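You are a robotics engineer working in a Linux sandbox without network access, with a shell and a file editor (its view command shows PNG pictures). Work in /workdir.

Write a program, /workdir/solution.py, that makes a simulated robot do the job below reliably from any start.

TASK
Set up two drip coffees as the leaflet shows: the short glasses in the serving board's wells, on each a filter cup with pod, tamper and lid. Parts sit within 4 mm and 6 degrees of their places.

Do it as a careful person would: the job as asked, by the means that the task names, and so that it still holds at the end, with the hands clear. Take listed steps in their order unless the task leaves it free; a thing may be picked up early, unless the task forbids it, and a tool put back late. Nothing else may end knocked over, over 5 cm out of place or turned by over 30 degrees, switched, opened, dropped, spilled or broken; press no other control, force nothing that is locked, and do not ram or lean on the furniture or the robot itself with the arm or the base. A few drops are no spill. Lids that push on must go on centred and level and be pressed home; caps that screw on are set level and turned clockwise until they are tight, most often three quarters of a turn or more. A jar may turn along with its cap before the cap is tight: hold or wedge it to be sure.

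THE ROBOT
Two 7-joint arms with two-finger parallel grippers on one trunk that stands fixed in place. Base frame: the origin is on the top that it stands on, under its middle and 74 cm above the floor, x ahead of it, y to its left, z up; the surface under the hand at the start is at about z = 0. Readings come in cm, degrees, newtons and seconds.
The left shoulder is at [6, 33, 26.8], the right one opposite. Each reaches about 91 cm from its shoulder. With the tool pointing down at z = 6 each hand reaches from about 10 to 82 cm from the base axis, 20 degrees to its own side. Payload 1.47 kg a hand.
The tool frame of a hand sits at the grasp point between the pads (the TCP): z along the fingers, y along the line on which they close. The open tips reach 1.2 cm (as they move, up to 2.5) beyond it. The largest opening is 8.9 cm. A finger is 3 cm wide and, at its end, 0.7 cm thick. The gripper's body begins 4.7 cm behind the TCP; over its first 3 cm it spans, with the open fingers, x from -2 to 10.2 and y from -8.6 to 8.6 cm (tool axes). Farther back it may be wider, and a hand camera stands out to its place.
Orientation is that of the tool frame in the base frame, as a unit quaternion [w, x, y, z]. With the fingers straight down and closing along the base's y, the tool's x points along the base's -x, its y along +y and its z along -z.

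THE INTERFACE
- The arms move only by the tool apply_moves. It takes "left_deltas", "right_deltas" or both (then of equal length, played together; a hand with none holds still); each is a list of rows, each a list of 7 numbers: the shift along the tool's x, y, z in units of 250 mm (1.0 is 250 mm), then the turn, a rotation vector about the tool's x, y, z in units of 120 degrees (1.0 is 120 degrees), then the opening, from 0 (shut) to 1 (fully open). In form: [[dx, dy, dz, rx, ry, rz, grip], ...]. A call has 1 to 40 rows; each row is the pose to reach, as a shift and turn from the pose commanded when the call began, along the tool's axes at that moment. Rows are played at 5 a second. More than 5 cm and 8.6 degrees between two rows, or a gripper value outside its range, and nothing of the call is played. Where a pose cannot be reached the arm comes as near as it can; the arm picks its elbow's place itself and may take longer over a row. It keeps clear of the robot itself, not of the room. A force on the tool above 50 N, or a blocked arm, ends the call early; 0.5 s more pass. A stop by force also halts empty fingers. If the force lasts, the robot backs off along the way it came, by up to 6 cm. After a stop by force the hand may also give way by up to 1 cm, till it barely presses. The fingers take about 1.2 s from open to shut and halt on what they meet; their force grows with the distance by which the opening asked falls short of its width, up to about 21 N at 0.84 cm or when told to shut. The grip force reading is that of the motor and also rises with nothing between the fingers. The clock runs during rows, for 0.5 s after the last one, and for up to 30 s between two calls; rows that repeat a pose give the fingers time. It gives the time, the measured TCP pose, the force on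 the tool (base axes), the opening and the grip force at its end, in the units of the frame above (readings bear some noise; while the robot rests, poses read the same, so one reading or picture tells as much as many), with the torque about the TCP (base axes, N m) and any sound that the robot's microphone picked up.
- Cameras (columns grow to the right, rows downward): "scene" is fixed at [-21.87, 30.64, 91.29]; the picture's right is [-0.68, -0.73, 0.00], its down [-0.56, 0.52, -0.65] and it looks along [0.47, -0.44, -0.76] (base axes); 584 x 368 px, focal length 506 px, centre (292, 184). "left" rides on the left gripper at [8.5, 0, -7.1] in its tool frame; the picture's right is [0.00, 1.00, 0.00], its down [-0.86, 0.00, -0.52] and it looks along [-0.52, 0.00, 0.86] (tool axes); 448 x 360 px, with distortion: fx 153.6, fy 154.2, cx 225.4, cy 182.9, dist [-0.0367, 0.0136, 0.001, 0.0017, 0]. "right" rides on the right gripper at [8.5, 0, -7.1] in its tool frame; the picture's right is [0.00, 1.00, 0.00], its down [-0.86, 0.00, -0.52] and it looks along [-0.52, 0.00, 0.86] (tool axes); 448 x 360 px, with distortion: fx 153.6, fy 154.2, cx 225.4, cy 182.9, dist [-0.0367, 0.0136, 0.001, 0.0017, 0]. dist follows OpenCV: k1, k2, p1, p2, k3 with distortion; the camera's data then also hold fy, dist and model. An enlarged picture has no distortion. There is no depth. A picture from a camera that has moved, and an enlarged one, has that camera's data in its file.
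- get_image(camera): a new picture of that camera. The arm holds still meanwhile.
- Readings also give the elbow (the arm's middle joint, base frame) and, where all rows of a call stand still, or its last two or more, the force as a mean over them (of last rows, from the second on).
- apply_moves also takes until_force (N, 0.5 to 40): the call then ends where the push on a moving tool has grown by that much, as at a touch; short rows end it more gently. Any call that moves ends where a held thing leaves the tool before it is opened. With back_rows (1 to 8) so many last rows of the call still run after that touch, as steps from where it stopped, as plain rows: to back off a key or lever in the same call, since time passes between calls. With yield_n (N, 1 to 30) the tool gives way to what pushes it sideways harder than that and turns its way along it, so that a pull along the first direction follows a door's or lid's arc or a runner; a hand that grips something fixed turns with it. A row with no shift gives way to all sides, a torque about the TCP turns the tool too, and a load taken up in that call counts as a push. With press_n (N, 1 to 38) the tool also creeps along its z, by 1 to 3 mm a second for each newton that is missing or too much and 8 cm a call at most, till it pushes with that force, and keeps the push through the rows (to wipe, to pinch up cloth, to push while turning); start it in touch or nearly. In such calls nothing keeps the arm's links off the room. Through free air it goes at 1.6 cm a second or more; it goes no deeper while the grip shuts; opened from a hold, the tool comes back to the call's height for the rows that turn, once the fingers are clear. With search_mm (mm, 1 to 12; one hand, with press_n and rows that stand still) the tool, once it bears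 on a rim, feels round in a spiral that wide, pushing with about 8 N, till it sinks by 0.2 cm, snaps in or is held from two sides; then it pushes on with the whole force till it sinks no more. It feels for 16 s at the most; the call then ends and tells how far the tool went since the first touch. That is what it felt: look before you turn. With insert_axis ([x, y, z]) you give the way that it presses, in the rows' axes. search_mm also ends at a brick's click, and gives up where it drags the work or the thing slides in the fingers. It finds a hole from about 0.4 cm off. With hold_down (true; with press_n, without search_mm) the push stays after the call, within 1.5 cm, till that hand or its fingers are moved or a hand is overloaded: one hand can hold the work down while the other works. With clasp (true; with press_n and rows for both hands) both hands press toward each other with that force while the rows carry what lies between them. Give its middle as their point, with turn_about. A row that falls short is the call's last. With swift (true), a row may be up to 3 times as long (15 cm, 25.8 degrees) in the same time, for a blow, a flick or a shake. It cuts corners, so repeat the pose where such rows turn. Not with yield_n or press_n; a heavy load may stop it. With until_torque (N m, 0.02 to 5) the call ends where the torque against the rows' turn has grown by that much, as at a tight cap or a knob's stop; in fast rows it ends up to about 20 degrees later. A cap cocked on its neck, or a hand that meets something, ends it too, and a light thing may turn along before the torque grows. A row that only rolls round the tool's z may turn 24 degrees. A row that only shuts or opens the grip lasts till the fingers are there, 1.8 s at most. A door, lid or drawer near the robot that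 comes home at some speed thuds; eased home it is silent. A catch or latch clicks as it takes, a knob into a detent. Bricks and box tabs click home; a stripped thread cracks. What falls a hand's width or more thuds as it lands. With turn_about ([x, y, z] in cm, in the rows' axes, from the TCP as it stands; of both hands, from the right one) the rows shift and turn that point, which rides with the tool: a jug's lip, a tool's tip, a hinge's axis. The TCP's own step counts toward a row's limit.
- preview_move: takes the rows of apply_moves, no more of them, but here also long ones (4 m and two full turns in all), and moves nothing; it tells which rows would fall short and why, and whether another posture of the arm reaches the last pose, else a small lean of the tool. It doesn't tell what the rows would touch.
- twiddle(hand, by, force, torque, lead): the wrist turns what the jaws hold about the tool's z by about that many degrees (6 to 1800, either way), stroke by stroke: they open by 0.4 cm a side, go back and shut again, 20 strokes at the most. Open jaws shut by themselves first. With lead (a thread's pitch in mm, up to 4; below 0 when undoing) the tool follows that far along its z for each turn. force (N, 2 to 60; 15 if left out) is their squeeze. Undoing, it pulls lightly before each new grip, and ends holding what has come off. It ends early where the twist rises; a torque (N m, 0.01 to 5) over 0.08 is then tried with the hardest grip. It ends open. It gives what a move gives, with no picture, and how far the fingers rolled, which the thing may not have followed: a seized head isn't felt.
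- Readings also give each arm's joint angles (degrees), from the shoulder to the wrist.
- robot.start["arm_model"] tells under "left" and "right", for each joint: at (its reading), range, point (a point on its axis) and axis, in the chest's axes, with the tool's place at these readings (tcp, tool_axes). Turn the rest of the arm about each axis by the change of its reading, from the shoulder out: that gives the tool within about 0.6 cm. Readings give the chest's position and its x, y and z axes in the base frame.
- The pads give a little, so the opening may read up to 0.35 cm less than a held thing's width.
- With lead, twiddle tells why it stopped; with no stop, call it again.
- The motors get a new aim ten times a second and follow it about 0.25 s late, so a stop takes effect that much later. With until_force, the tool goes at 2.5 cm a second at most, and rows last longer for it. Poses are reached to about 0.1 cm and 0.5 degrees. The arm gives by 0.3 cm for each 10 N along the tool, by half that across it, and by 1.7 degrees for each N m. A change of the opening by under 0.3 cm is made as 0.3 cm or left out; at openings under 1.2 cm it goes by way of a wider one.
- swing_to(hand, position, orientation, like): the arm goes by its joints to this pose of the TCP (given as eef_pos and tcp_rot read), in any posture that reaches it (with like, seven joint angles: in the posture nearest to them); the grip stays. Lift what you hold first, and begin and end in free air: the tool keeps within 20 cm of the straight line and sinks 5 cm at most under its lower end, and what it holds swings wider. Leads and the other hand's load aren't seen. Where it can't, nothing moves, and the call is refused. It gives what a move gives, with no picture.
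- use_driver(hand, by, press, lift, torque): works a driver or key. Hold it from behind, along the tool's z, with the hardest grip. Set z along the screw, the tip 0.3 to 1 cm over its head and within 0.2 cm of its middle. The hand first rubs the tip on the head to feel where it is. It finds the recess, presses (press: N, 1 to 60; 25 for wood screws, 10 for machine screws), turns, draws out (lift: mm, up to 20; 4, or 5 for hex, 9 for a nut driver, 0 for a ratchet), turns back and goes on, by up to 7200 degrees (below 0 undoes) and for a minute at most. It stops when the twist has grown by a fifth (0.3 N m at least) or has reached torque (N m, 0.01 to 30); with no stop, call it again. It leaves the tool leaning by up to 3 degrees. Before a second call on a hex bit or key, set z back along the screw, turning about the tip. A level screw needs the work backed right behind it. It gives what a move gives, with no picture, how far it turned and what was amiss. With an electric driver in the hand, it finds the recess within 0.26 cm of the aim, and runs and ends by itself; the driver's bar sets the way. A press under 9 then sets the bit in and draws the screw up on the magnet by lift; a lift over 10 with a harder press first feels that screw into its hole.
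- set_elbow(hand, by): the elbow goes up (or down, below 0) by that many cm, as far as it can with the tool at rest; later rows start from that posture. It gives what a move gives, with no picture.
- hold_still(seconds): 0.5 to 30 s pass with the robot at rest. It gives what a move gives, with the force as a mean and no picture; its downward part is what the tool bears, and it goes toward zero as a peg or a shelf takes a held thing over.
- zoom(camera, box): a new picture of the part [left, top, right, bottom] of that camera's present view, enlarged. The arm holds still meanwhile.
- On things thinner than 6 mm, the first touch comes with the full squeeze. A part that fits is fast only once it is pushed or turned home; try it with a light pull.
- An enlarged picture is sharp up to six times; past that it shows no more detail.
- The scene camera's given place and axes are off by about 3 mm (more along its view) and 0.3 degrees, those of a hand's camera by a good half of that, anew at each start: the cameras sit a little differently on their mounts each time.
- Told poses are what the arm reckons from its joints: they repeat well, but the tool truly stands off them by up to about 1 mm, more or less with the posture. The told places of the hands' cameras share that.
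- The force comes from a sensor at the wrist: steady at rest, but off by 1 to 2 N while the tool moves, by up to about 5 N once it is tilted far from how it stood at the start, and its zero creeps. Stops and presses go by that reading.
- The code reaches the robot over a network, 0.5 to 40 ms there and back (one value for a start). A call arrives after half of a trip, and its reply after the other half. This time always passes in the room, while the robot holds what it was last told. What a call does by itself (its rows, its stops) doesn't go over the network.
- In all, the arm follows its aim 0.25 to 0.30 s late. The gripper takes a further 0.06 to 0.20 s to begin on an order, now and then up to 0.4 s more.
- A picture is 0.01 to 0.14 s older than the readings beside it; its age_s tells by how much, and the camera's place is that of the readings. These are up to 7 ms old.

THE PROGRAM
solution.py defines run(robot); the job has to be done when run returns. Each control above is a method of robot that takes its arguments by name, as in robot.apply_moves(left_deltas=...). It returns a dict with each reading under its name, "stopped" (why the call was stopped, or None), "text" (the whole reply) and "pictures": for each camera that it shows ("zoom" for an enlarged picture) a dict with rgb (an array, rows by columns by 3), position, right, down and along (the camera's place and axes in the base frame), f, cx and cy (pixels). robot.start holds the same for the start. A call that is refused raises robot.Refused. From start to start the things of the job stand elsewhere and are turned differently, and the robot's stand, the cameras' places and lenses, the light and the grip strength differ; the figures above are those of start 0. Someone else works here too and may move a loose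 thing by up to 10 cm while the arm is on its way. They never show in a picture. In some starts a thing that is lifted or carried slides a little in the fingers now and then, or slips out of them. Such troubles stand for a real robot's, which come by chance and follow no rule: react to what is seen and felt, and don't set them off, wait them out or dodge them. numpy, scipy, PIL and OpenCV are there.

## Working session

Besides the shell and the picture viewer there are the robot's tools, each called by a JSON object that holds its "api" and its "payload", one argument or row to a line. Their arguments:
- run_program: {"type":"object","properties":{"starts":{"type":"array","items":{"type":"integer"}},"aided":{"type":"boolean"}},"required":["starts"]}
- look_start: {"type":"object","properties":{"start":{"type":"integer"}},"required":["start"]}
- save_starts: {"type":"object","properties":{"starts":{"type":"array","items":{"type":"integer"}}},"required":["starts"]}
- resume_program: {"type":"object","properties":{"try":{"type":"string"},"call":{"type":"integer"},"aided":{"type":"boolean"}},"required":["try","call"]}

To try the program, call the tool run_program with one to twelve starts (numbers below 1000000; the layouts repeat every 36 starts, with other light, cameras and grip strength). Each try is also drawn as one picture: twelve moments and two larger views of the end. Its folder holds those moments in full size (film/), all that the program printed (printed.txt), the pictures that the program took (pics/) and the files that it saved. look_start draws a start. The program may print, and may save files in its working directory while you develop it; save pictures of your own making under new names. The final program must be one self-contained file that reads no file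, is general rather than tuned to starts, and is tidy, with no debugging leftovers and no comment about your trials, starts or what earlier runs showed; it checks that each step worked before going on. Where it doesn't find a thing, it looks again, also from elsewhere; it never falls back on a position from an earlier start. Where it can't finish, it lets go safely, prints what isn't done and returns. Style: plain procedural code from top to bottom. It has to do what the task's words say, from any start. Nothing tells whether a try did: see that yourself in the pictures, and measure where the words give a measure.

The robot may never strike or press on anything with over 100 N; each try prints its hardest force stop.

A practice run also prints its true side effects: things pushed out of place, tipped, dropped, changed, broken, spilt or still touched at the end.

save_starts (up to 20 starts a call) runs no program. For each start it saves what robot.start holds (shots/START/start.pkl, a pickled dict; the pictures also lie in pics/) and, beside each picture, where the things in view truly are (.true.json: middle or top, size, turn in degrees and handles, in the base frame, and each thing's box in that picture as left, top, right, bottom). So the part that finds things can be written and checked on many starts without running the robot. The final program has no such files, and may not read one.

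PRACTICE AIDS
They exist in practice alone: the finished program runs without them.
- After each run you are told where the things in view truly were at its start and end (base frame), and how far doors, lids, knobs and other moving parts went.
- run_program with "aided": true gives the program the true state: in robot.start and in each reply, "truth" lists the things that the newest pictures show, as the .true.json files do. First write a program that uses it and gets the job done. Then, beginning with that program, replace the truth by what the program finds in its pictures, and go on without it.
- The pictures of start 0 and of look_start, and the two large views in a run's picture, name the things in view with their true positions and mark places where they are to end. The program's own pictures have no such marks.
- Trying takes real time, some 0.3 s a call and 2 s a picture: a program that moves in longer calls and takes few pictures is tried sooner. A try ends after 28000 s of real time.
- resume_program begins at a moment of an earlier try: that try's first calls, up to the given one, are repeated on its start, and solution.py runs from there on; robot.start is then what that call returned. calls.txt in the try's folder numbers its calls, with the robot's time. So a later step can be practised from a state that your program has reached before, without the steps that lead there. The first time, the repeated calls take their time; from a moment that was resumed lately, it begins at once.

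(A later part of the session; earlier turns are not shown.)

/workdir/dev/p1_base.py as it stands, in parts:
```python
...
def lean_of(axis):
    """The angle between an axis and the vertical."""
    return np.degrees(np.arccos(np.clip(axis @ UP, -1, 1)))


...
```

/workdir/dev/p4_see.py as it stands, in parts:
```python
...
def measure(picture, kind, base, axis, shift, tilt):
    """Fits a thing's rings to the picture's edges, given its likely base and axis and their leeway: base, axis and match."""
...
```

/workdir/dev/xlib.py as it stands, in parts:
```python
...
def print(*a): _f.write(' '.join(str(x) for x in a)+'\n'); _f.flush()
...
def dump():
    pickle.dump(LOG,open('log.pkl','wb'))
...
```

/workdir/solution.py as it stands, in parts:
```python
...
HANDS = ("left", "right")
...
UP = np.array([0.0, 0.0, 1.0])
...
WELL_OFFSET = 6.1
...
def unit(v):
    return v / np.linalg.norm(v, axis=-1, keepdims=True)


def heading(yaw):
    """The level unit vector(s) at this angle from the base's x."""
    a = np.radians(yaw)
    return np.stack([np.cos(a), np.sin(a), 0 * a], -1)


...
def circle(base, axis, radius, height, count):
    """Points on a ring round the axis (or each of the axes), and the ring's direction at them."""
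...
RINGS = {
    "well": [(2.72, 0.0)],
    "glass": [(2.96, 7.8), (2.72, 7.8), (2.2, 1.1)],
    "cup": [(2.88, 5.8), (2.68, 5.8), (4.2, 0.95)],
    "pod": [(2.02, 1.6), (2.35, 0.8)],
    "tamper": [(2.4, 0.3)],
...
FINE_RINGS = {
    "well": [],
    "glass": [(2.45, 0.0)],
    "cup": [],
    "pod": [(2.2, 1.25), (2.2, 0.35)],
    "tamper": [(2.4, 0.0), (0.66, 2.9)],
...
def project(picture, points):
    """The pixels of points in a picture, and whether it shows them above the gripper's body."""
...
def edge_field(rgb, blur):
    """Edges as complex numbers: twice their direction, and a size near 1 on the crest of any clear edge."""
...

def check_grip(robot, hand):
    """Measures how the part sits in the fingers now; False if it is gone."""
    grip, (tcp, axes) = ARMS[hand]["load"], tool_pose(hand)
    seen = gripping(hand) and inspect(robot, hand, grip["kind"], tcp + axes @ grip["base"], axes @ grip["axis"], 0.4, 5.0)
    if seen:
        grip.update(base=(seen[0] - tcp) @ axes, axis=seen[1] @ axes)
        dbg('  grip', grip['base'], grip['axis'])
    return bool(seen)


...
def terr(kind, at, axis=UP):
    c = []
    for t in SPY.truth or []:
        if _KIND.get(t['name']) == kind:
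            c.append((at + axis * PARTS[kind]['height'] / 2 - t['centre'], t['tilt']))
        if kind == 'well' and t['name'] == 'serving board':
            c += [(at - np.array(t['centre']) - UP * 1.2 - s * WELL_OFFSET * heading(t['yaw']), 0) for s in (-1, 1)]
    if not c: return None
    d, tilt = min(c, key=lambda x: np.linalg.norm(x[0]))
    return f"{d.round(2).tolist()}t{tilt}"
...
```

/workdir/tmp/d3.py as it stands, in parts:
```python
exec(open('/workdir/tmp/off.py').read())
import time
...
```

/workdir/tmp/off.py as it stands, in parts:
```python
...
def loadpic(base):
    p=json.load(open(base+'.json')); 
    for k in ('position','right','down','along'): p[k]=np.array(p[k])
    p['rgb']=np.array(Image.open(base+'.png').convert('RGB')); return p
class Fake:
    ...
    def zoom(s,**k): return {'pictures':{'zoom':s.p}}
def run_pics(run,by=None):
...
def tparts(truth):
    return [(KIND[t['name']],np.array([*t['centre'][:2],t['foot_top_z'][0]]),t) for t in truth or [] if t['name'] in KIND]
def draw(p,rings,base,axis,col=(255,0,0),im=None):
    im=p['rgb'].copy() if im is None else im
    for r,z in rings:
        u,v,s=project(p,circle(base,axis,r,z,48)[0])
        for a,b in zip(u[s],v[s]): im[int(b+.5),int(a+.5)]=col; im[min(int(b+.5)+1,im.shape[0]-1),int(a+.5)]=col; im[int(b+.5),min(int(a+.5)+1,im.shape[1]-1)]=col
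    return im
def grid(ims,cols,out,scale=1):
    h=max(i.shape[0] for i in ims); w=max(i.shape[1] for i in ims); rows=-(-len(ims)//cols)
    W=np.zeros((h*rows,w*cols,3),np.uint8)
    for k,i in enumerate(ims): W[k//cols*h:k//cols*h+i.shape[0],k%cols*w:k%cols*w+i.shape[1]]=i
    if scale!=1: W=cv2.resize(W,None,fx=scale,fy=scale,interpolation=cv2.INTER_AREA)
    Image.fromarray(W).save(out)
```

```bash
cd /workdir && grep -v '^    #' runs/010_start0/dev.log | cut -c1-200 | sed -n 2,130p
```

```text
[  47.5] survey [('lid', [45.5, -8.9], 1.08, '[-0.09, 0.45, 0.0]t0'), ('cup', [31.6, 33.2], 1.13, '[0.17, 0.05, 0.0]t0'), ('tamper', [41.7, 10.0], 1.02, '[0.21, -0.04, -0.05]t0'), ('glass', [12.7, 1.3
[  47.5] choose glass 1.45 ('right', array([12.66943206,  1.32766812,  0.        ]), np.float64(7.016709298534876e-15))
[  52.2]   inspect glass pic 38 moved [0.11 0.01 0.27] lean 0.31 match 0.48 err [0.14, -0.04, 0.27]t0
[  62.9]   inspect glass pic 39 moved [-0.12  0.03  0.65] lean 1.16 match 0.44 err [0.11, -0.02, 0.16]t1
[  62.9]   grip [-0.09 -0.08  6.65] [ 0.    0.02 -1.  ]
[  65.9]   inspect well pic 40 moved [0.05 0.03 0.32] lean 0.02 match 0.90 err [0.01, 0.12, 0.32]t0
[  65.9]   inspect glass pic 41 moved [-0.01 -0.07 -0.02] lean 1.26 match 0.46 err [0.13, -0.05, 0.17]t1
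[  65.9]   grip [-0.15 -0.06  6.67] [ 0.01  0.02 -1.  ]
[  69.3]   inspect glass pic 42 moved [0.04 0.04 0.02] lean 1.50 match 0.46 err [0.1, 0.04, 0.2]t1
[  69.3]   grip [-0.09 -0.04  6.66] [ 0.01  0.03 -1.  ]
[  74.3]   lowered, short by -0.10
[  78.3]   inspect glass pic 43 moved [-0.04  0.03 -0.15] lean 0.04 match 0.69 err [0.1, 0.04, 0.17]t0
[  78.3] PLACED glass (array([-0.04177023,  0.03007713, -0.15321675]), 0.03563202601671925)
[  78.3] choose glass 3.77 ('right', array([ 16.85850804, -18.35462467,   0.        ]), np.float64(11.999999999999998))
[  81.3]   inspect glass pic 45 moved [0.09 0.05 0.13] lean 0.84 match 0.50 err [0.26, 0.06, 0.13]t0
[  91.8]   inspect glass pic 46 moved [0.15 0.03 0.14] lean 0.35 match 0.44 err [0.17, 0.03, 0.2]t0
[  91.8]   grip [1.53 0.12 6.99] [-0.2  -0.   -0.98]
[  93.4]   inspect well pic 47 moved [-0.1  -0.21  0.24] lean 0.02 match 0.90 err [0.22, -0.04, 0.24]t0
[  93.4]   inspect glass pic 48 moved [ 0.02 -0.03  0.  ] lean 0.72 match 0.42 err [0.19, -0.08, 0.15]t0
[  93.4]   grip [1.52 0.15 6.99] [-0.21  0.01 -0.98]
[  96.3]   inspect glass pic 49 moved [-0.03  0.07  0.06] lean 0.32 match 0.41 err [0.11, 0.09, 0.2]t0
[  96.3]   grip [1.54 0.08 6.92] [-0.2  -0.   -0.98]
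[ 101.2]   lowered, short by -0.02
[ 105.0]   inspect glass pic 50 moved [-0.03 -0.08  0.03] lean 0.28 match 0.66 err [0.17, 0.0, 0.27]t0
[ 105.0] PLACED glass (array([-0.02814625, -0.08418161,  0.03317191]), 0.2768989485460487)
[ 105.0] choose cup 0.04 ('left', array([31.5684494 , 33.15240617,  0.        ]), np.float64(7.016709298534876e-15))
[ 110.7]   inspect cup pic 52 moved [-0.09 -0.04 -0.13] lean 0.21 match 0.84 err [-0.23, 0.12, -0.13]t0
[ 119.5]   inspect cup pic 53 moved [-0.04  0.13 -0.24] lean 0.05 match 0.58 err [-0.23, 0.1, -0.24]t0
[ 119.5]   grip [-0.04 -0.13  5.55] [ 0. -0. -1.]
[ 121.8]   inspect glass pic 54 moved [-0.27 -0.01 -0.25] lean 0.20 match 0.65 err [0.01, 0.28, -0.25]t0
[ 121.8]   inspect cup pic 55 moved [0.05 0.03 0.  ] lean 0.19 match 0.73 err [-0.02, 0.24, -0.26]t0
[ 121.8]   grip [-0.04 -0.19  5.55] [ 0. -0. -1.]
[ 124.6]   inspect cup pic 56 moved [-0.03 -0.05 -0.01] lean 0.09 match 0.76 err [-0.02, 0.22, -0.26]t0
[ 124.6]   grip [-0.02 -0.14  5.56] [ 0. -0. -1.]
[ 128.5]   lowered, short by 0.11
[ 132.3]   inspect cup pic 57 moved [-0.09  0.02  0.17] lean 0.24 match 0.82 err [-0.06, 0.28, -0.18]t0
[ 132.3] PLACED cup (array([-0.08524503,  0.01770942,  0.16999294]), 0.24172840406343202)
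[ 132.3] choose cup 0.38 ('right', array([ 36.32695652, -40.80962753,   0.        ]), np.float64(7.016709298534876e-15))
[ 137.9] choose cup 0.40 ('right', array([ 31.93966839, -41.50646126,   0.        ]), np.float64(7.016709298534876e-15))
[ 140.2] choose cup 0.41 ('right', array([ 30.1055545 , -41.84353821,   0.        ]), np.float64(7.016709298534876e-15))
[ 142.4]   inspect cup pic 61 moved [ 0.07 -0.12  0.32] lean 0.12 match 0.79 err [0.11, -0.16, 0.32]t0
[ 151.3]   inspect cup pic 62 moved [-0.06 -0.09  0.18] lean 0.35 match 0.58 err [0.13, -0.1, 0.19]t0
[ 151.3]   grip [-0.03  0.1   5.13] [-0.01  0.   -1.  ]
[ 156.3]   inspect glass pic 63 moved [0.02 0.07 0.22] lean 0.22 match 0.67 err [0.12, 0.03, 0.22]t0
[ 156.3]   inspect cup pic 64 moved [0.   0.03 0.01] lean 0.44 match 0.59 err [0.21, 0.02, 0.31]t1
[ 156.3]   grip [-0.01  0.08  5.12] [-0.  0. -1.]
[ 159.0]   inspect cup pic 65 moved [ 0.02 -0.03  0.01] lean 0.11 match 0.63 err [0.16, 0.02, 0.22]t0
[ 159.0]   grip [-0.01  0.12  5.11] [-0.  0. -1.]
[ 163.0]   lowered, short by 0.18
[ 166.6]   inspect cup pic 66 moved [-0.05  0.02  0.21] lean 0.34 match 0.79 err [0.09, -0.03, 0.33]t0
[ 166.6] PLACED cup (array([-0.04884779,  0.02157635,  0.21215431]), 0.3427482050494029)
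[ 166.6] choose pod 0.06 ('left', array([19.51967254, -9.06685138,  0.        ]), np.float64(7.016709298534876e-15))
[ 175.1]   inspect pod pic 68 moved [ 0.05 -0.23  0.31] lean 0.66 match 0.63 err [0.15, 0.03, 0.31]t0
[ 183.0]   inspect pod pic 69 moved [-0.06  0.64 -0.62] lean 3.47 match 0.53 err [-0.04, 0.56, -0.51]t0
[ 183.0]   grip [-0.63 -0.11  3.57] [ 0.06 -0.01 -1.  ]
[ 187.9]   inspect cup pic 70 moved [-0.34 -0.03 -0.08] lean 0.21 match 0.80 err [-0.05, 0.25, -0.18]t0
[ 187.9]   inspect pod pic 71 moved [-0.02  0.06 -0.04] lean 0.44 match 0.57 err [-0.18, 0.49, -0.56]t3
[ 187.9]   grip [-0.7  -0.12  3.6 ] [ 0.07 -0.   -1.  ]
[ 190.6]   inspect pod pic 72 moved [ 0.01  0.01 -0.02] lean 0.53 match 0.53 err [-0.17, 0.58, -0.56]t3
[ 190.6]   grip [-0.71 -0.14  3.62] [ 0.07 -0.01 -1.  ]
[ 193.7]   lowered, short by -0.02
[ 197.3]   inspect pod pic 73 moved [-0.02 -0.07  0.35] lean 0.54 match 0.60 err [0.03, 0.28, 0.27]t0
[ 197.3] PLACED pod (array([-0.01965179, -0.07329394,  0.34909015]), 0.5365136300148157)
[ 197.3] choose pod 0.10 ('left', array([ 39.31666044, -29.64547367,   0.        ]), np.float64(7.016709298534876e-15))
[ 201.0]   inspect pod pic 75 moved [ 0.1  -0.23  0.31] lean 0.72 match 0.64 err [0.17, -0.01, 0.31]t0
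[ 209.5]   inspect pod pic 76 moved [-0.23  0.7  -0.58] lean 3.47 match 0.52 err [-0.2, 0.65, -0.65]t0
[ 209.5]   grip [-0.72 -0.15  3.53] [ 0.06  0.01 -1.  ]
[ 212.4]   inspect cup pic 77 moved [-0.24  0.35 -0.06] lean 0.33 match 0.74 err [-0.13, 0.25, -0.16]t0
[ 212.4]   inspect pod pic 78 moved [-0.11  0.07 -0.16] lean 10.65 match 0.58 err [-0.3, 0.5, -0.7]t3
[ 212.4]   grip [-0.86 -0.12  3.68] [ 0.24 -0.   -0.97]
[ 214.9]   inspect pod pic 79 moved [-0.04 -0.02  0.01] lean 2.03 match 0.59 err [-0.2, 0.36, -0.9]t14
[ 214.9]   grip [-0.88 -0.08  3.67] [ 0.26 -0.03 -0.97]
[ 218.1]   lowered, short by -0.02
[ 221.5]   inspect pod pic 80 moved [0.21 0.   0.23] lean 2.96 match 0.59 err [-0.05, 0.31, 0.16]t0
[ 221.5] PLACED pod (array([0.21405615, 0.00208219, 0.23014132]), 2.9632184943617332)
[ 221.5] choose tamper 0.07 ('left', array([ 32.29503023, -21.25480447,   0.        ]), np.float64(7.016709298534876e-15))
[ 227.2]   inspect tamper pic 82 moved [-0.07  0.08 -0.24] lean 1.27 match 0.70 err [-0.01, 0.21, -0.29]t0
[ 235.0]   inspect tamper pic 83 moved [ 0.09  0.07 -0.29] lean 2.56 match 0.47 err [-0.06, 0.28, -0.36]t0
[ 235.0]   grip [-0.02 -0.11  4.28] [ 0.04  0.03 -1.  ]
[ 240.7]   inspect cup pic 84 moved [-0.31 -0.   -0.03] lean 0.07 match 0.84 err [-0.03, 0.28, -0.13]t0
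[ 240.7]   inspect tamper pic 85 moved [ 0.1  -0.06  0.06] lean 1.39 match 0.44 err [0.09, 0.24, -0.23]t2
[ 240.7]   grip [ 0.08 -0.17  4.23] [ 0.04 -0.03 -1.  ]
[ 243.3]   inspect tamper pic 86 moved [-0.13  0.08 -0.14] lean 2.70 match 0.48 err [0.01, 0.35, -0.45]t2
[ 243.3]   grip [-0.06 -0.1   4.36] [ 0.02 -0.04 -1.  ]
[ 251.1]   lowered, short by -0.28
[ 254.6]   inspect tamper pic 87 moved [-0.27 -0.15 -0.08] lean 0.18 match 0.69 err [0.01, 0.32, -0.17]t0
[ 254.6] PLACED tamper (array([-0.26604398, -0.15151983, -0.08271606]), 0.184385856598088)
[ 254.6] choose tamper 0.10 ('right', array([41.70854108,  9.96378238,  0.        ]), np.float64(7.016709298534876e-15))
[ 261.7]   inspect tamper pic 89 moved [0.2  0.06 0.33] lean 1.16 match 0.75 err [0.18, 0.08, 0.28]t0
[ 269.1]   inspect tamper pic 90 moved [-0.   -0.2   0.17] lean 3.69 match 0.45 err [0.15, -0.07, 0.19]t0
[ 269.1]   grip [-0.15  0.14  3.83] [ 0.05  0.03 -1.  ]
[ 273.9]   inspect cup pic 91 moved [-0.03  0.12  0.46] lean 0.14 match 0.81 err [0.07, -0.0, 0.36]t0
[ 273.9]   inspect tamper pic 92 moved [-0.03  0.02  0.  ] lean 2.24 match 0.43 err [0.21, -0.03, 0.23]t3
[ 273.9]   grip [-0.15  0.11  3.83] [ 0.05  0.04 -1.  ]
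[ 276.6]   inspect tamper pic 93 moved [-0.05 -0.02 -0.2 ] lean 5.66 match 0.47 err [0.05, -0.12, 0.01]t3
[ 276.6]   grip [-0.2   0.08  4.03] [-0.03  0.05 -1.  ]
[ 284.5]   lowered, short by -0.36
[ 288.8]   inspect tamper pic 94 moved [-0.05  0.17 -0.15] lean 1.10 match 0.69 err [0.1, -0.01, 0.26]t0
[ 288.8] PLACED tamper (array([-0.04598196,  0.16790351, -0.14505021]), 1.1013145933841566)
[ 288.8] choose lid 0.08 ('right', array([45.51176458, -8.94582206,  0.        ]), np.float64(7.016709298534876e-15))
[ 294.0]   inspect lid pic 96 moved [0.06 0.03 0.19] lean 1.49 match 0.77 err [0.19, -0.05, 0.19]t0
[ 301.7]   inspect lid pic 97 moved [-0.01 -0.16  0.21] lean 0.82 match 0.58 err [0.08, -0.08, 0.14]t0
[ 301.7]   grip [-0.09  0.13  3.99] [-0.   -0.01 -1.  ]
[ 307.1]   inspect cup pic 98 moved [-0.02  0.16  0.45] lean 0.13 match 0.78 err [0.18, 0.05, 0.35]t0
[ 307.1]   inspect lid pic 99 moved [0.06 0.1  0.03] lean 2.57 match 0.58 err [0.13, 0.02, 0.22]t0
[ 307.1]   grip [0.03 0.13 3.96] [-0.04  0.01 -1.  ]
[ 309.8]   inspect lid pic 100 moved [-0.01  0.02 -0.02] lean 0.43 match 0.56 err [0.15, 0.05, 0.21]t2
[ 309.8]   grip [0.04 0.12 3.98] [-0.05  0.01 -1.  ]
[ 313.9]   lowered, short by -0.06
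[ 317.5]   inspect lid pic 101 moved [0.04 0.03 0.08] lean 1.20 match 0.74 err [0.24, 0.06, 0.33]t0
[ 317.5] PLACED lid (array([0.0358896 , 0.03293418, 0.08209193]), 1.199976601614021)
[ 317.5] choose lid 0.11 ('right', array([ 49.96836399, -28.95964012,   0.        ]), np.float64(7.016709298534876e-15))
[ 324.0]   inspect lid pic 103 moved [0.09 0.   0.2 ] lean 1.23 match 0.79 err [0.13, -0.15, 0.2]t0
[ 331.4]   inspect lid pic 104 moved [-0.06 -0.1   0.16] lean 1.18 match 0.58 err [0.06, -0.07, 0.18]t0
[ 331.4]   grip [-0.06  0.1   4.04] [-0.02 -0.01 -1.  ]
[ 334.2]   inspect cup pic 105 moved [-0.26 -0.33  0.46] lean 0.06 match 0.68 err [0.12, 0.04, 0.36]t0
[ 334.2]   inspect lid pic 106 moved [ 0.   -0.02 -0.02] lean 0.76 match 0.58 err [0.14, -0.02, 0.1]t1
[ 334.2]   grip [-0.07  0.11  4.06] [-0.01  0.01 -1.  ]
[ 336.9]   inspect lid pic 107 moved [ 0.02 -0.01  0.03] lean 1.10 match 0.54 err [0.12, 0.02, 0.13]t1
[ 336.9]   grip [-0.06  0.13  4.03] [-0.03 -0.02 -1.  ]
[ 341.2]   lowered, short by -0.05
[ 345.0]   inspect lid pic 108 moved [0.13 0.18 0.28] lean 1.29 match 0.67 err [0.22, 0.02, 0.53]t0
[ 345.0] PLACED lid (array([0.13065688, 0.17908708, 0.27786194]), 1.2898686090962541)
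[ 349.0] real time 559.13 cpu 24.38
```

View /workdir/runs/010_start0/film.png

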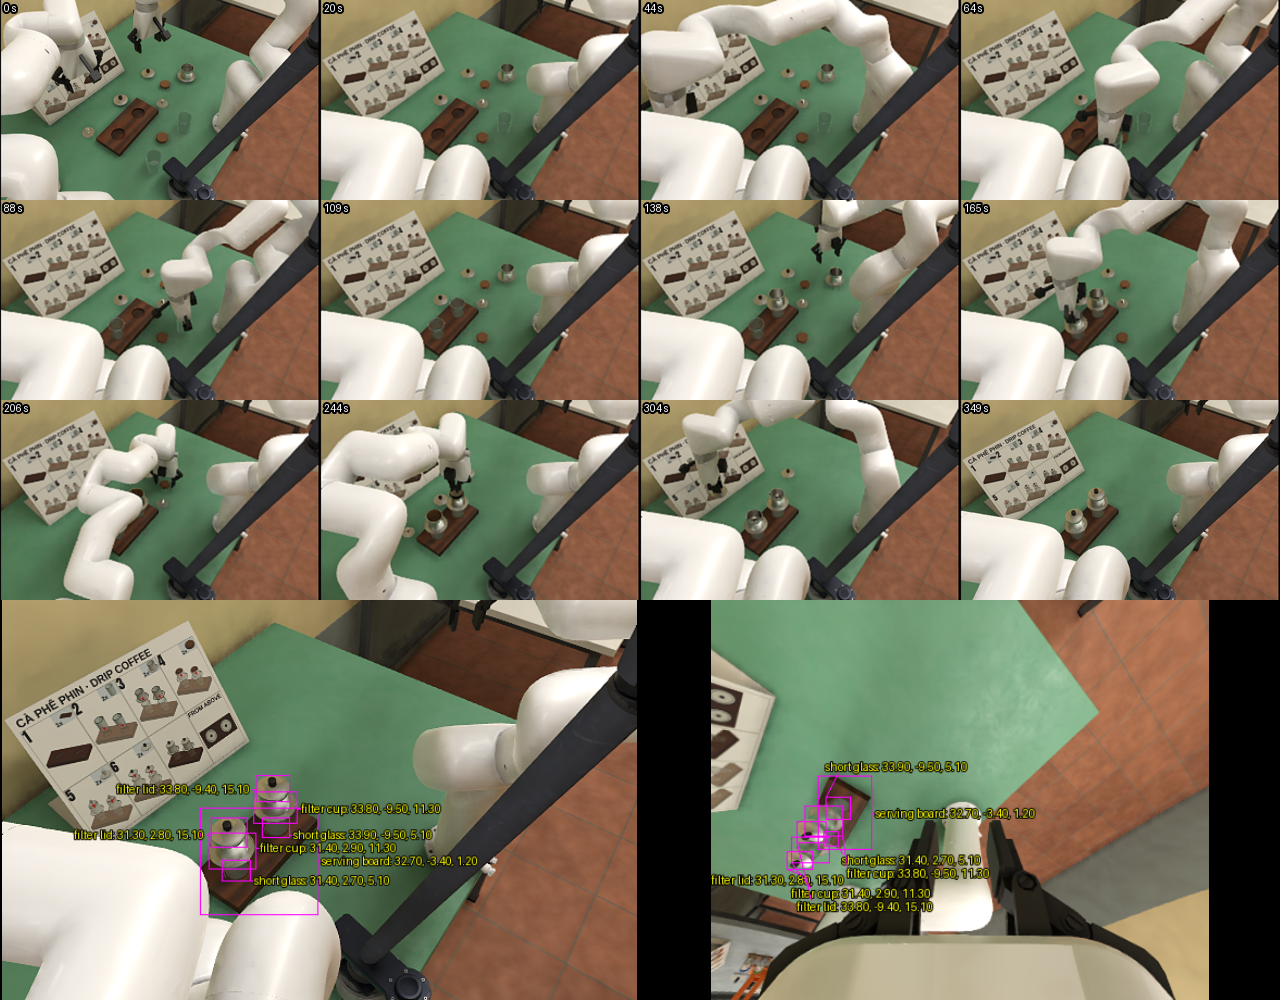

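```bash
cd /workdir && cp solution.py tmp/sol_v1.py && cat > tmp/cal.py <<'EOF'
exec(open('/workdir/tmp/off.py').read())
HT={'glass':7.8,'cup':5.8,'pod':1.6,'tamper':2.9,'lid':3.0}
def samples(run):
    """(kind, picture, true base + camera bias, x) for upright things; bias from glass and cup fits"""
    S=[]
    for x,p in run_pics(run,['inspect']):
        f=x.get('fit')
        if not f: continue
        w,a,b,c=x['rot']; R=Rotation.from_quat([a,b,c,w]).as_matrix(); k=f['kind']
        if k=='well':
            t=[t for t in x['truth'] if t['name']=='serving board']
            if not t: continue
            t=t[0]; cs=[(np.array(t['centre'])+UP*1.2+s*WELL_OFFSET*heading(t['yaw']),t) for s in(-1,1)]
        else: cs=[(np.array(t['centre'])-UP*HT[k]/2,t) for kk,a,t in tparts(x['truth']) if kk==k]
        if not cs: continue
        base,t=min(cs,key=lambda c:np.linalg.norm(c[0]-f['base']))
        x['held']='check_grip' in x['by']; x['run']=run
        S.append(dict(kind=k,pic=p,true=base,tilt=t['tilt'],R=R,x=x,fit=f))
    for h in HANDS:
        E=[(np.array(s['fit']['found'])-s['true'])@s['R'] for s in S if s['x']['hand']==h and s['kind'] in('glass','cup') and s['tilt']<=1 and s['fit']['match']>.4]
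        if not E:
            S=[s for s in S if s['x']['hand']!=h]; continue
        d=np.median(E,0)
        for s in S:
            if s['x']['hand']==h: s['want']=s['true']+s['R']@d; s['delta']=d
    return S
def ringmap(p,base,axis,rs,zs,arc):
    field=edge_field(p['rgb'],1.0); M=np.zeros((len(zs),len(rs)))
    to=unit((p['position']-base)*[1,1,0])
    for i,z in enumerate(zs):
        for j,r in enumerate(rs):
            pts,al=circle(base,axis,r,z,120); c=unit((pts-base)*[1,1,0])@to
            m=(c>=arc[0])&(c<=arc[1]); u,v,seen=project(p,pts[m]); u2,v2,_=project(p,pts[m]+.01*al[m])
            n=np.exp(1j*np.angle((v2-v)-1j*(u2-u)))
            M[i,j]=((field[(v*seen+.5).astype(int),(u*seen+.5).astype(int)]/n**2).real*seen).mean()
    return M
EOF
cat > tmp/c1.py <<'EOF'
exec(open('/workdir/tmp/cal.py').read())
S=samples('runs/010_start0')
print({s['x']['hand']:s['delta'].round(2).tolist() for s in S})
ims=[]
for s in S:
    if s['kind']=='pod' and s['tilt']==0:
        p=s['pic']; im=draw(p,RINGS['pod']+FINE_RINGS['pod'],s['want'],UP)
        u,v,_=project(p,s['want']+UP*.8); c=(float(u),float(v)); ims.append(cv2.resize(cv2.getRectSubPix(im,(260,260),c),(520,520),interpolation=cv2.INTER_NEAREST))
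grid(ims,3,'tmp/m.png')
EOF
python3 tmp/c1.py
```

```text
{'right': [0.09, 0.08, -0.22], 'left': [-0.24, -0.1, 0.18]}
```

View /workdir/tmp/m.png

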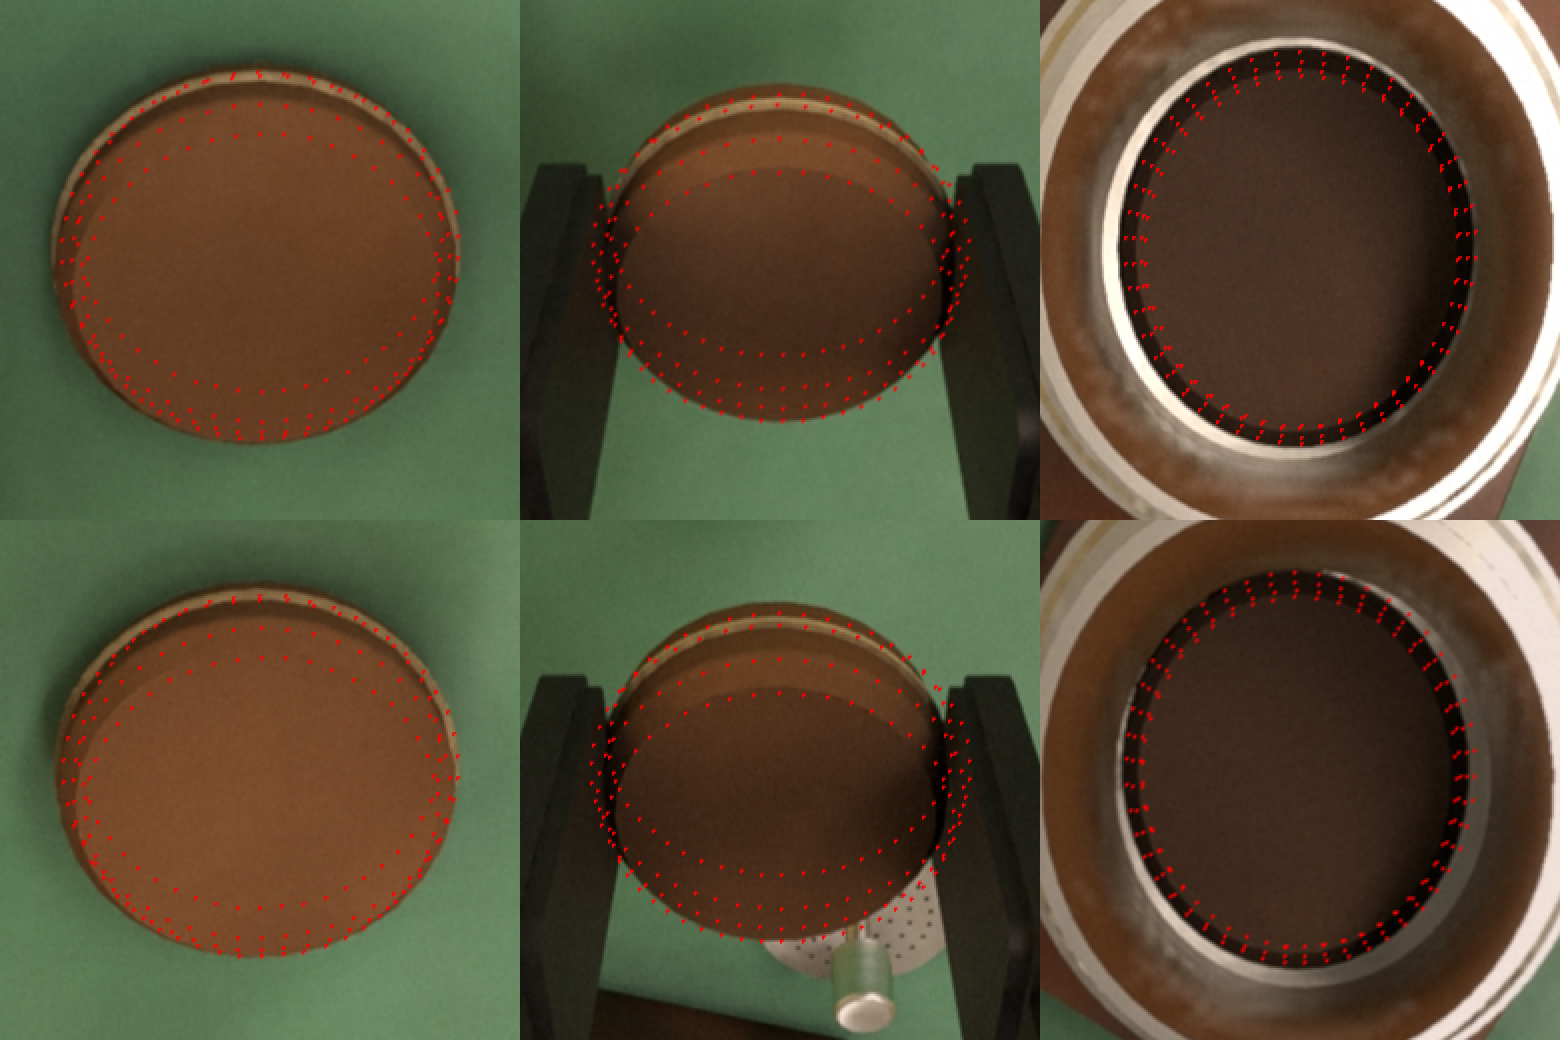

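```bash
cd /workdir && grep -A6 'inspect pod pic 68' runs/010_start0/dev.log | cut -c1-160; cat > solution.py <<'EOF'
import numpy as np, pickle
def run(robot):
    out=[]
    for w in (5.4,5.0,4.7,4.4,5.2,4.85,4.55,4.25,5.2,4.5,0,5.2):
        r=robot.apply_moves(left_deltas=[[0,0,0,0,0,0,w/8.87]]*3)
        print(w,r['left_opening'],r['left_finger_force'],r['left_force'])
        out.append((w,robot.zoom(camera='left',box=[180,170,270,250])['pictures']['zoom']))
    pickle.dump(out,open('log.pkl','wb'))
EOF
```

```text
[ 175.1]   inspect pod pic 68 moved [ 0.05 -0.23  0.31] lean 0.66 match 0.63 err [0.15, 0.03, 0.31]t0
    #151 apply l [19.54, -9.04, 2.99] q[73, 16, -1, 135, 1, 29, -3] F[-0.1, -0.2, -0.4] op6.83  
    #152 apply l [19.54, -9.06, 3.06] q[73, 15, -1, 135, 1, 30, -3] F[-0.4, 0.0, 0.0] op4.28  
    #153 apply l [19.5, -9.13, 8.86] q[72, 7, 0, 134, 0, 39, -3] F[0.1, -0.2, -0.7] op4.28  
[ 183.0]   inspect pod pic 69 moved [-0.06  0.64 -0.62] lean 3.47 match 0.53 err [-0.04, 0.56, -0.51]t0
[ 183.0]   grip [-0.63 -0.11  3.57] [ 0.06 -0.01 -1.  ]
    #155 swing l [19.49, -9.03, 11.9] q[72, 4, 0, 132, 0, 44, -3] F[-0.3, -0.3, -0.7] op4.28  
```

{"api": "resume_program", "payload": {
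  "try": "010_start0",
  "call": 151
}}

```text
start 0: the program ran to its end; ended at 197 s after 24 calls; force stops 0; side effects: none; picture: runs/011_start0/film.png
truly, at the start (base frame, cm): serving board middle [32.7, -3.4, 1.2], turned -79.0 degrees; short glass middle [12.6, 1.3, 3.9], turned 133.0 degrees; filter cup middle [31.4, 33.1, 2.9], turned 34.0 degrees; coffee pod middle [19.3, -9.1, 0.8], turned -12.0 degrees; coffee tamper middle [41.5, 10.0, 1.5], turned 23.0 degrees; filter lid middle [45.6, -9.4, 1.5], turned -164.0 degrees; short glass middle [16.7, -18.3, 3.9], turned -152.0 degrees; filter cup middle [36.1, -40.8, 2.9], turned -76.0 degrees; coffee pod middle [38.9, -29.5, 0.8], turned 129.0 degrees; coffee tamper middle [32.1, -21.2, 1.5], turned -157.0 degrees; filter lid middle [49.7, -28.9, 1.5], turned -73.0 degrees; coffee leaflet middle [66.4, -0.4, 13.3], turned -84.0 degrees
truly, at the end (base frame, cm): serving board middle [32.7, -3.4, 1.2], turned -79.0 degrees; short glass middle [31.4, 2.7, 5.1], turned 163.0 degrees; filter cup middle [33.9, -9.5, 11.3], turned -26.0 degrees; coffee pod middle [19.5, -9.0, 0.8], turned -12.0 degrees; coffee tamper middle [41.5, 10.0, 1.5], turned 23.0 degrees; filter lid middle [45.6, -9.4, 1.5], turned -164.0 degrees; short glass middle [33.9, -9.5, 5.1], turned -167.0 degrees; filter cup middle [31.4, 2.8, 11.3], turned -15.0 degrees; coffee pod middle [38.9, -29.5, 0.8], turned 129.0 degrees; coffee tamper middle [32.1, -21.2, 1.5], turned -157.0 degrees; filter lid middle [49.7, -28.9, 1.5], turned -73.0 degrees
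5.4 5.44 0.2 [-0.1, 0.0, -0.4]
5.0 5.03 0.1 [0.0, 0.0, -0.5]
4.7 4.76 0.1 [-0.2, -0.2, -0.6]
4.4 4.52 3.1 [-0.2, -0.1, 0.1]
5.2 5.2 0.1 [-0.1, -0.3, -0.4]
4.85 4.91 0.1 [-0.3, 0.0, -0.5]
4.55 4.64 0.2 [-0.2, 0.1, -0.5]
4.25 4.49 4.5 [-0.3, -0.1, 0.1]
5.2 5.17 0.1 [-0.2, 0.1, -0.5]
4.5 4.56 1.9 [-0.2, 0.1, 0.0]
0 4.32 19.5 [-0.5, 0.3, 2.4]
5.2 5.24 0.0 [-0.1, 0.1, -0.5]
```

```bash
cd /workdir && python3 - <<'EOF'
exec(open('/workdir/tmp/off.py').read())
L=pickle.load(open('runs/011_start0/log.pkl','rb'))
grid([L[i][1]['rgb'] for i in (0,3,7,9,10,11)],3,'tmp/m.png')
EOF
```

```text
(no output)
```

View /workdir/tmp/m.png

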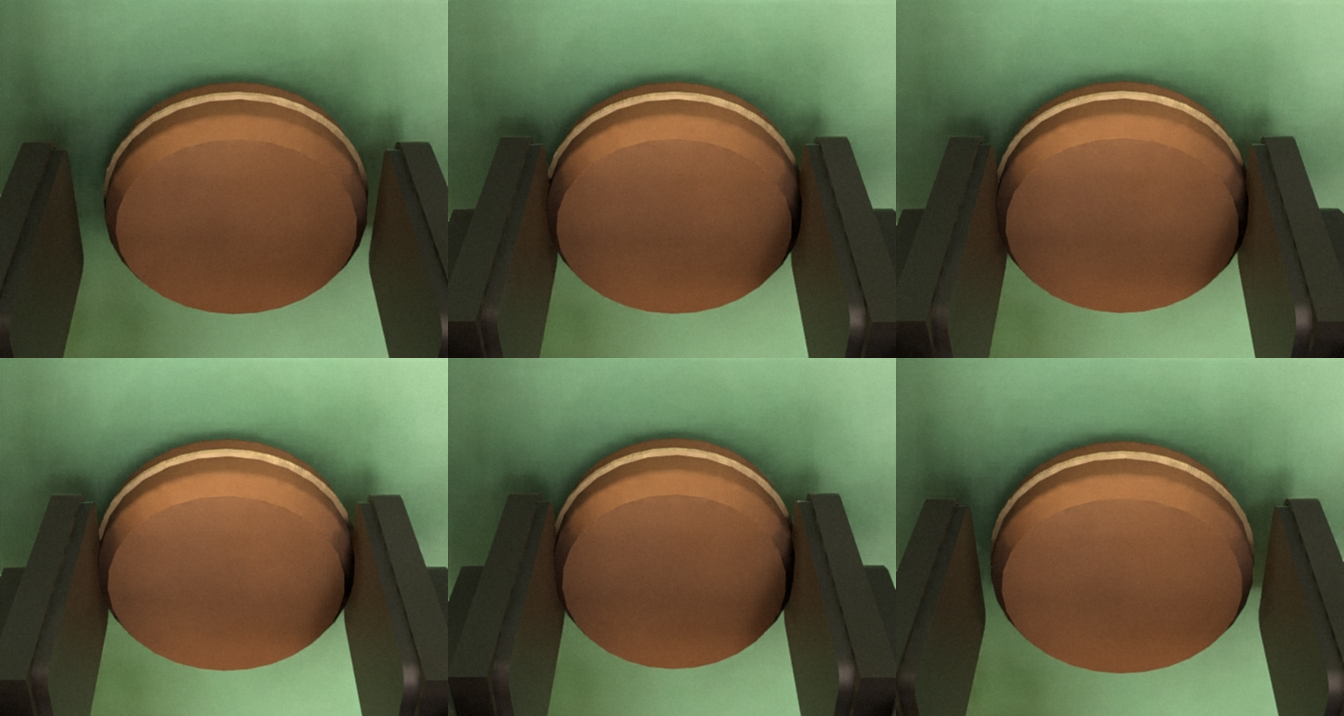

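```bash
cd /workdir && cat > tmp/c2.py <<'EOF'
exec(open('/workdir/tmp/cal.py').read())
S=sum((samples(r) for r in sys.argv[2:]),[])
kinds=sys.argv[1].split(',')
ims=[]
for k in kinds:
    Q=[s for s in S if s['kind']==k and s['tilt']<=1 and not (k=='pod' and s['x']['held'])]
    rings=RINGS[k]+FINE_RINGS[k]
    for s in Q:
        b,ax,m=measure(s['pic'],k,s['want'],UP,0.06,0.3 if s['tilt']==0 else 1)
        ray=unit(s['pic']['position']-s['want']); d=b-s['want']; s['b']=b-ray*(d@ray); s['ax']=ax; s['view']=lean_of(ray)
    print(k,len(Q),[int(s['view']) for s in Q])
    R=max(r for r,z in rings); H=HT.get(k,0)
    rs=np.arange(R-1.0,R+.3,.02); zs=np.arange(-.4,min(H,2.0)+.4,.04) if k not in('well',) else np.arange(-1.6,.5,.04)
    for arc in ((.5,1),(-.5,.5),(-1,-.5)):
        M=np.mean([ringmap(s['pic'],s['b'],s['ax'],rs,zs,arc) for s in Q],0)
        im=cv2.applyColorMap((np.clip(M,0,1)*255).astype(np.uint8),cv2.COLORMAP_INFERNO)[::-1,:,::-1]
        im=cv2.resize(im,None,fx=6,fy=6,interpolation=cv2.INTER_NEAREST).copy()
        for r,z in rings: cv2.circle(im,(int((r-rs[0])/.02*6+3),int((zs[-1]-z)/.04*6+3)),4,(0,255,255),1)
        for r in np.arange(np.ceil(rs[0]*5)/5,rs[-1],.2): cv2.putText(im,'%.1f'%r,(int((r-rs[0])/.02*6-8),12),0,.4,(255,255,255))
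        for z in np.arange(np.ceil(zs[0]*2.5)/2.5,zs[-1],.4): cv2.putText(im,'%.1f'%z,(0,int((zs[-1]-z)/.04*6+7)),0,.4,(255,255,255))
        ims.append(im)
grid(ims,3,'tmp/m.png')
EOF
python3 tmp/c2.py pod,tamper,lid runs/010_start0
```

```text
pod 4 [28, 1, 29, 1]
tamper 6 [27, 37, 1, 27, 38, 1]
lid 9 [26, 37, 37, 0, 26, 37, 38, 38, 3]
```

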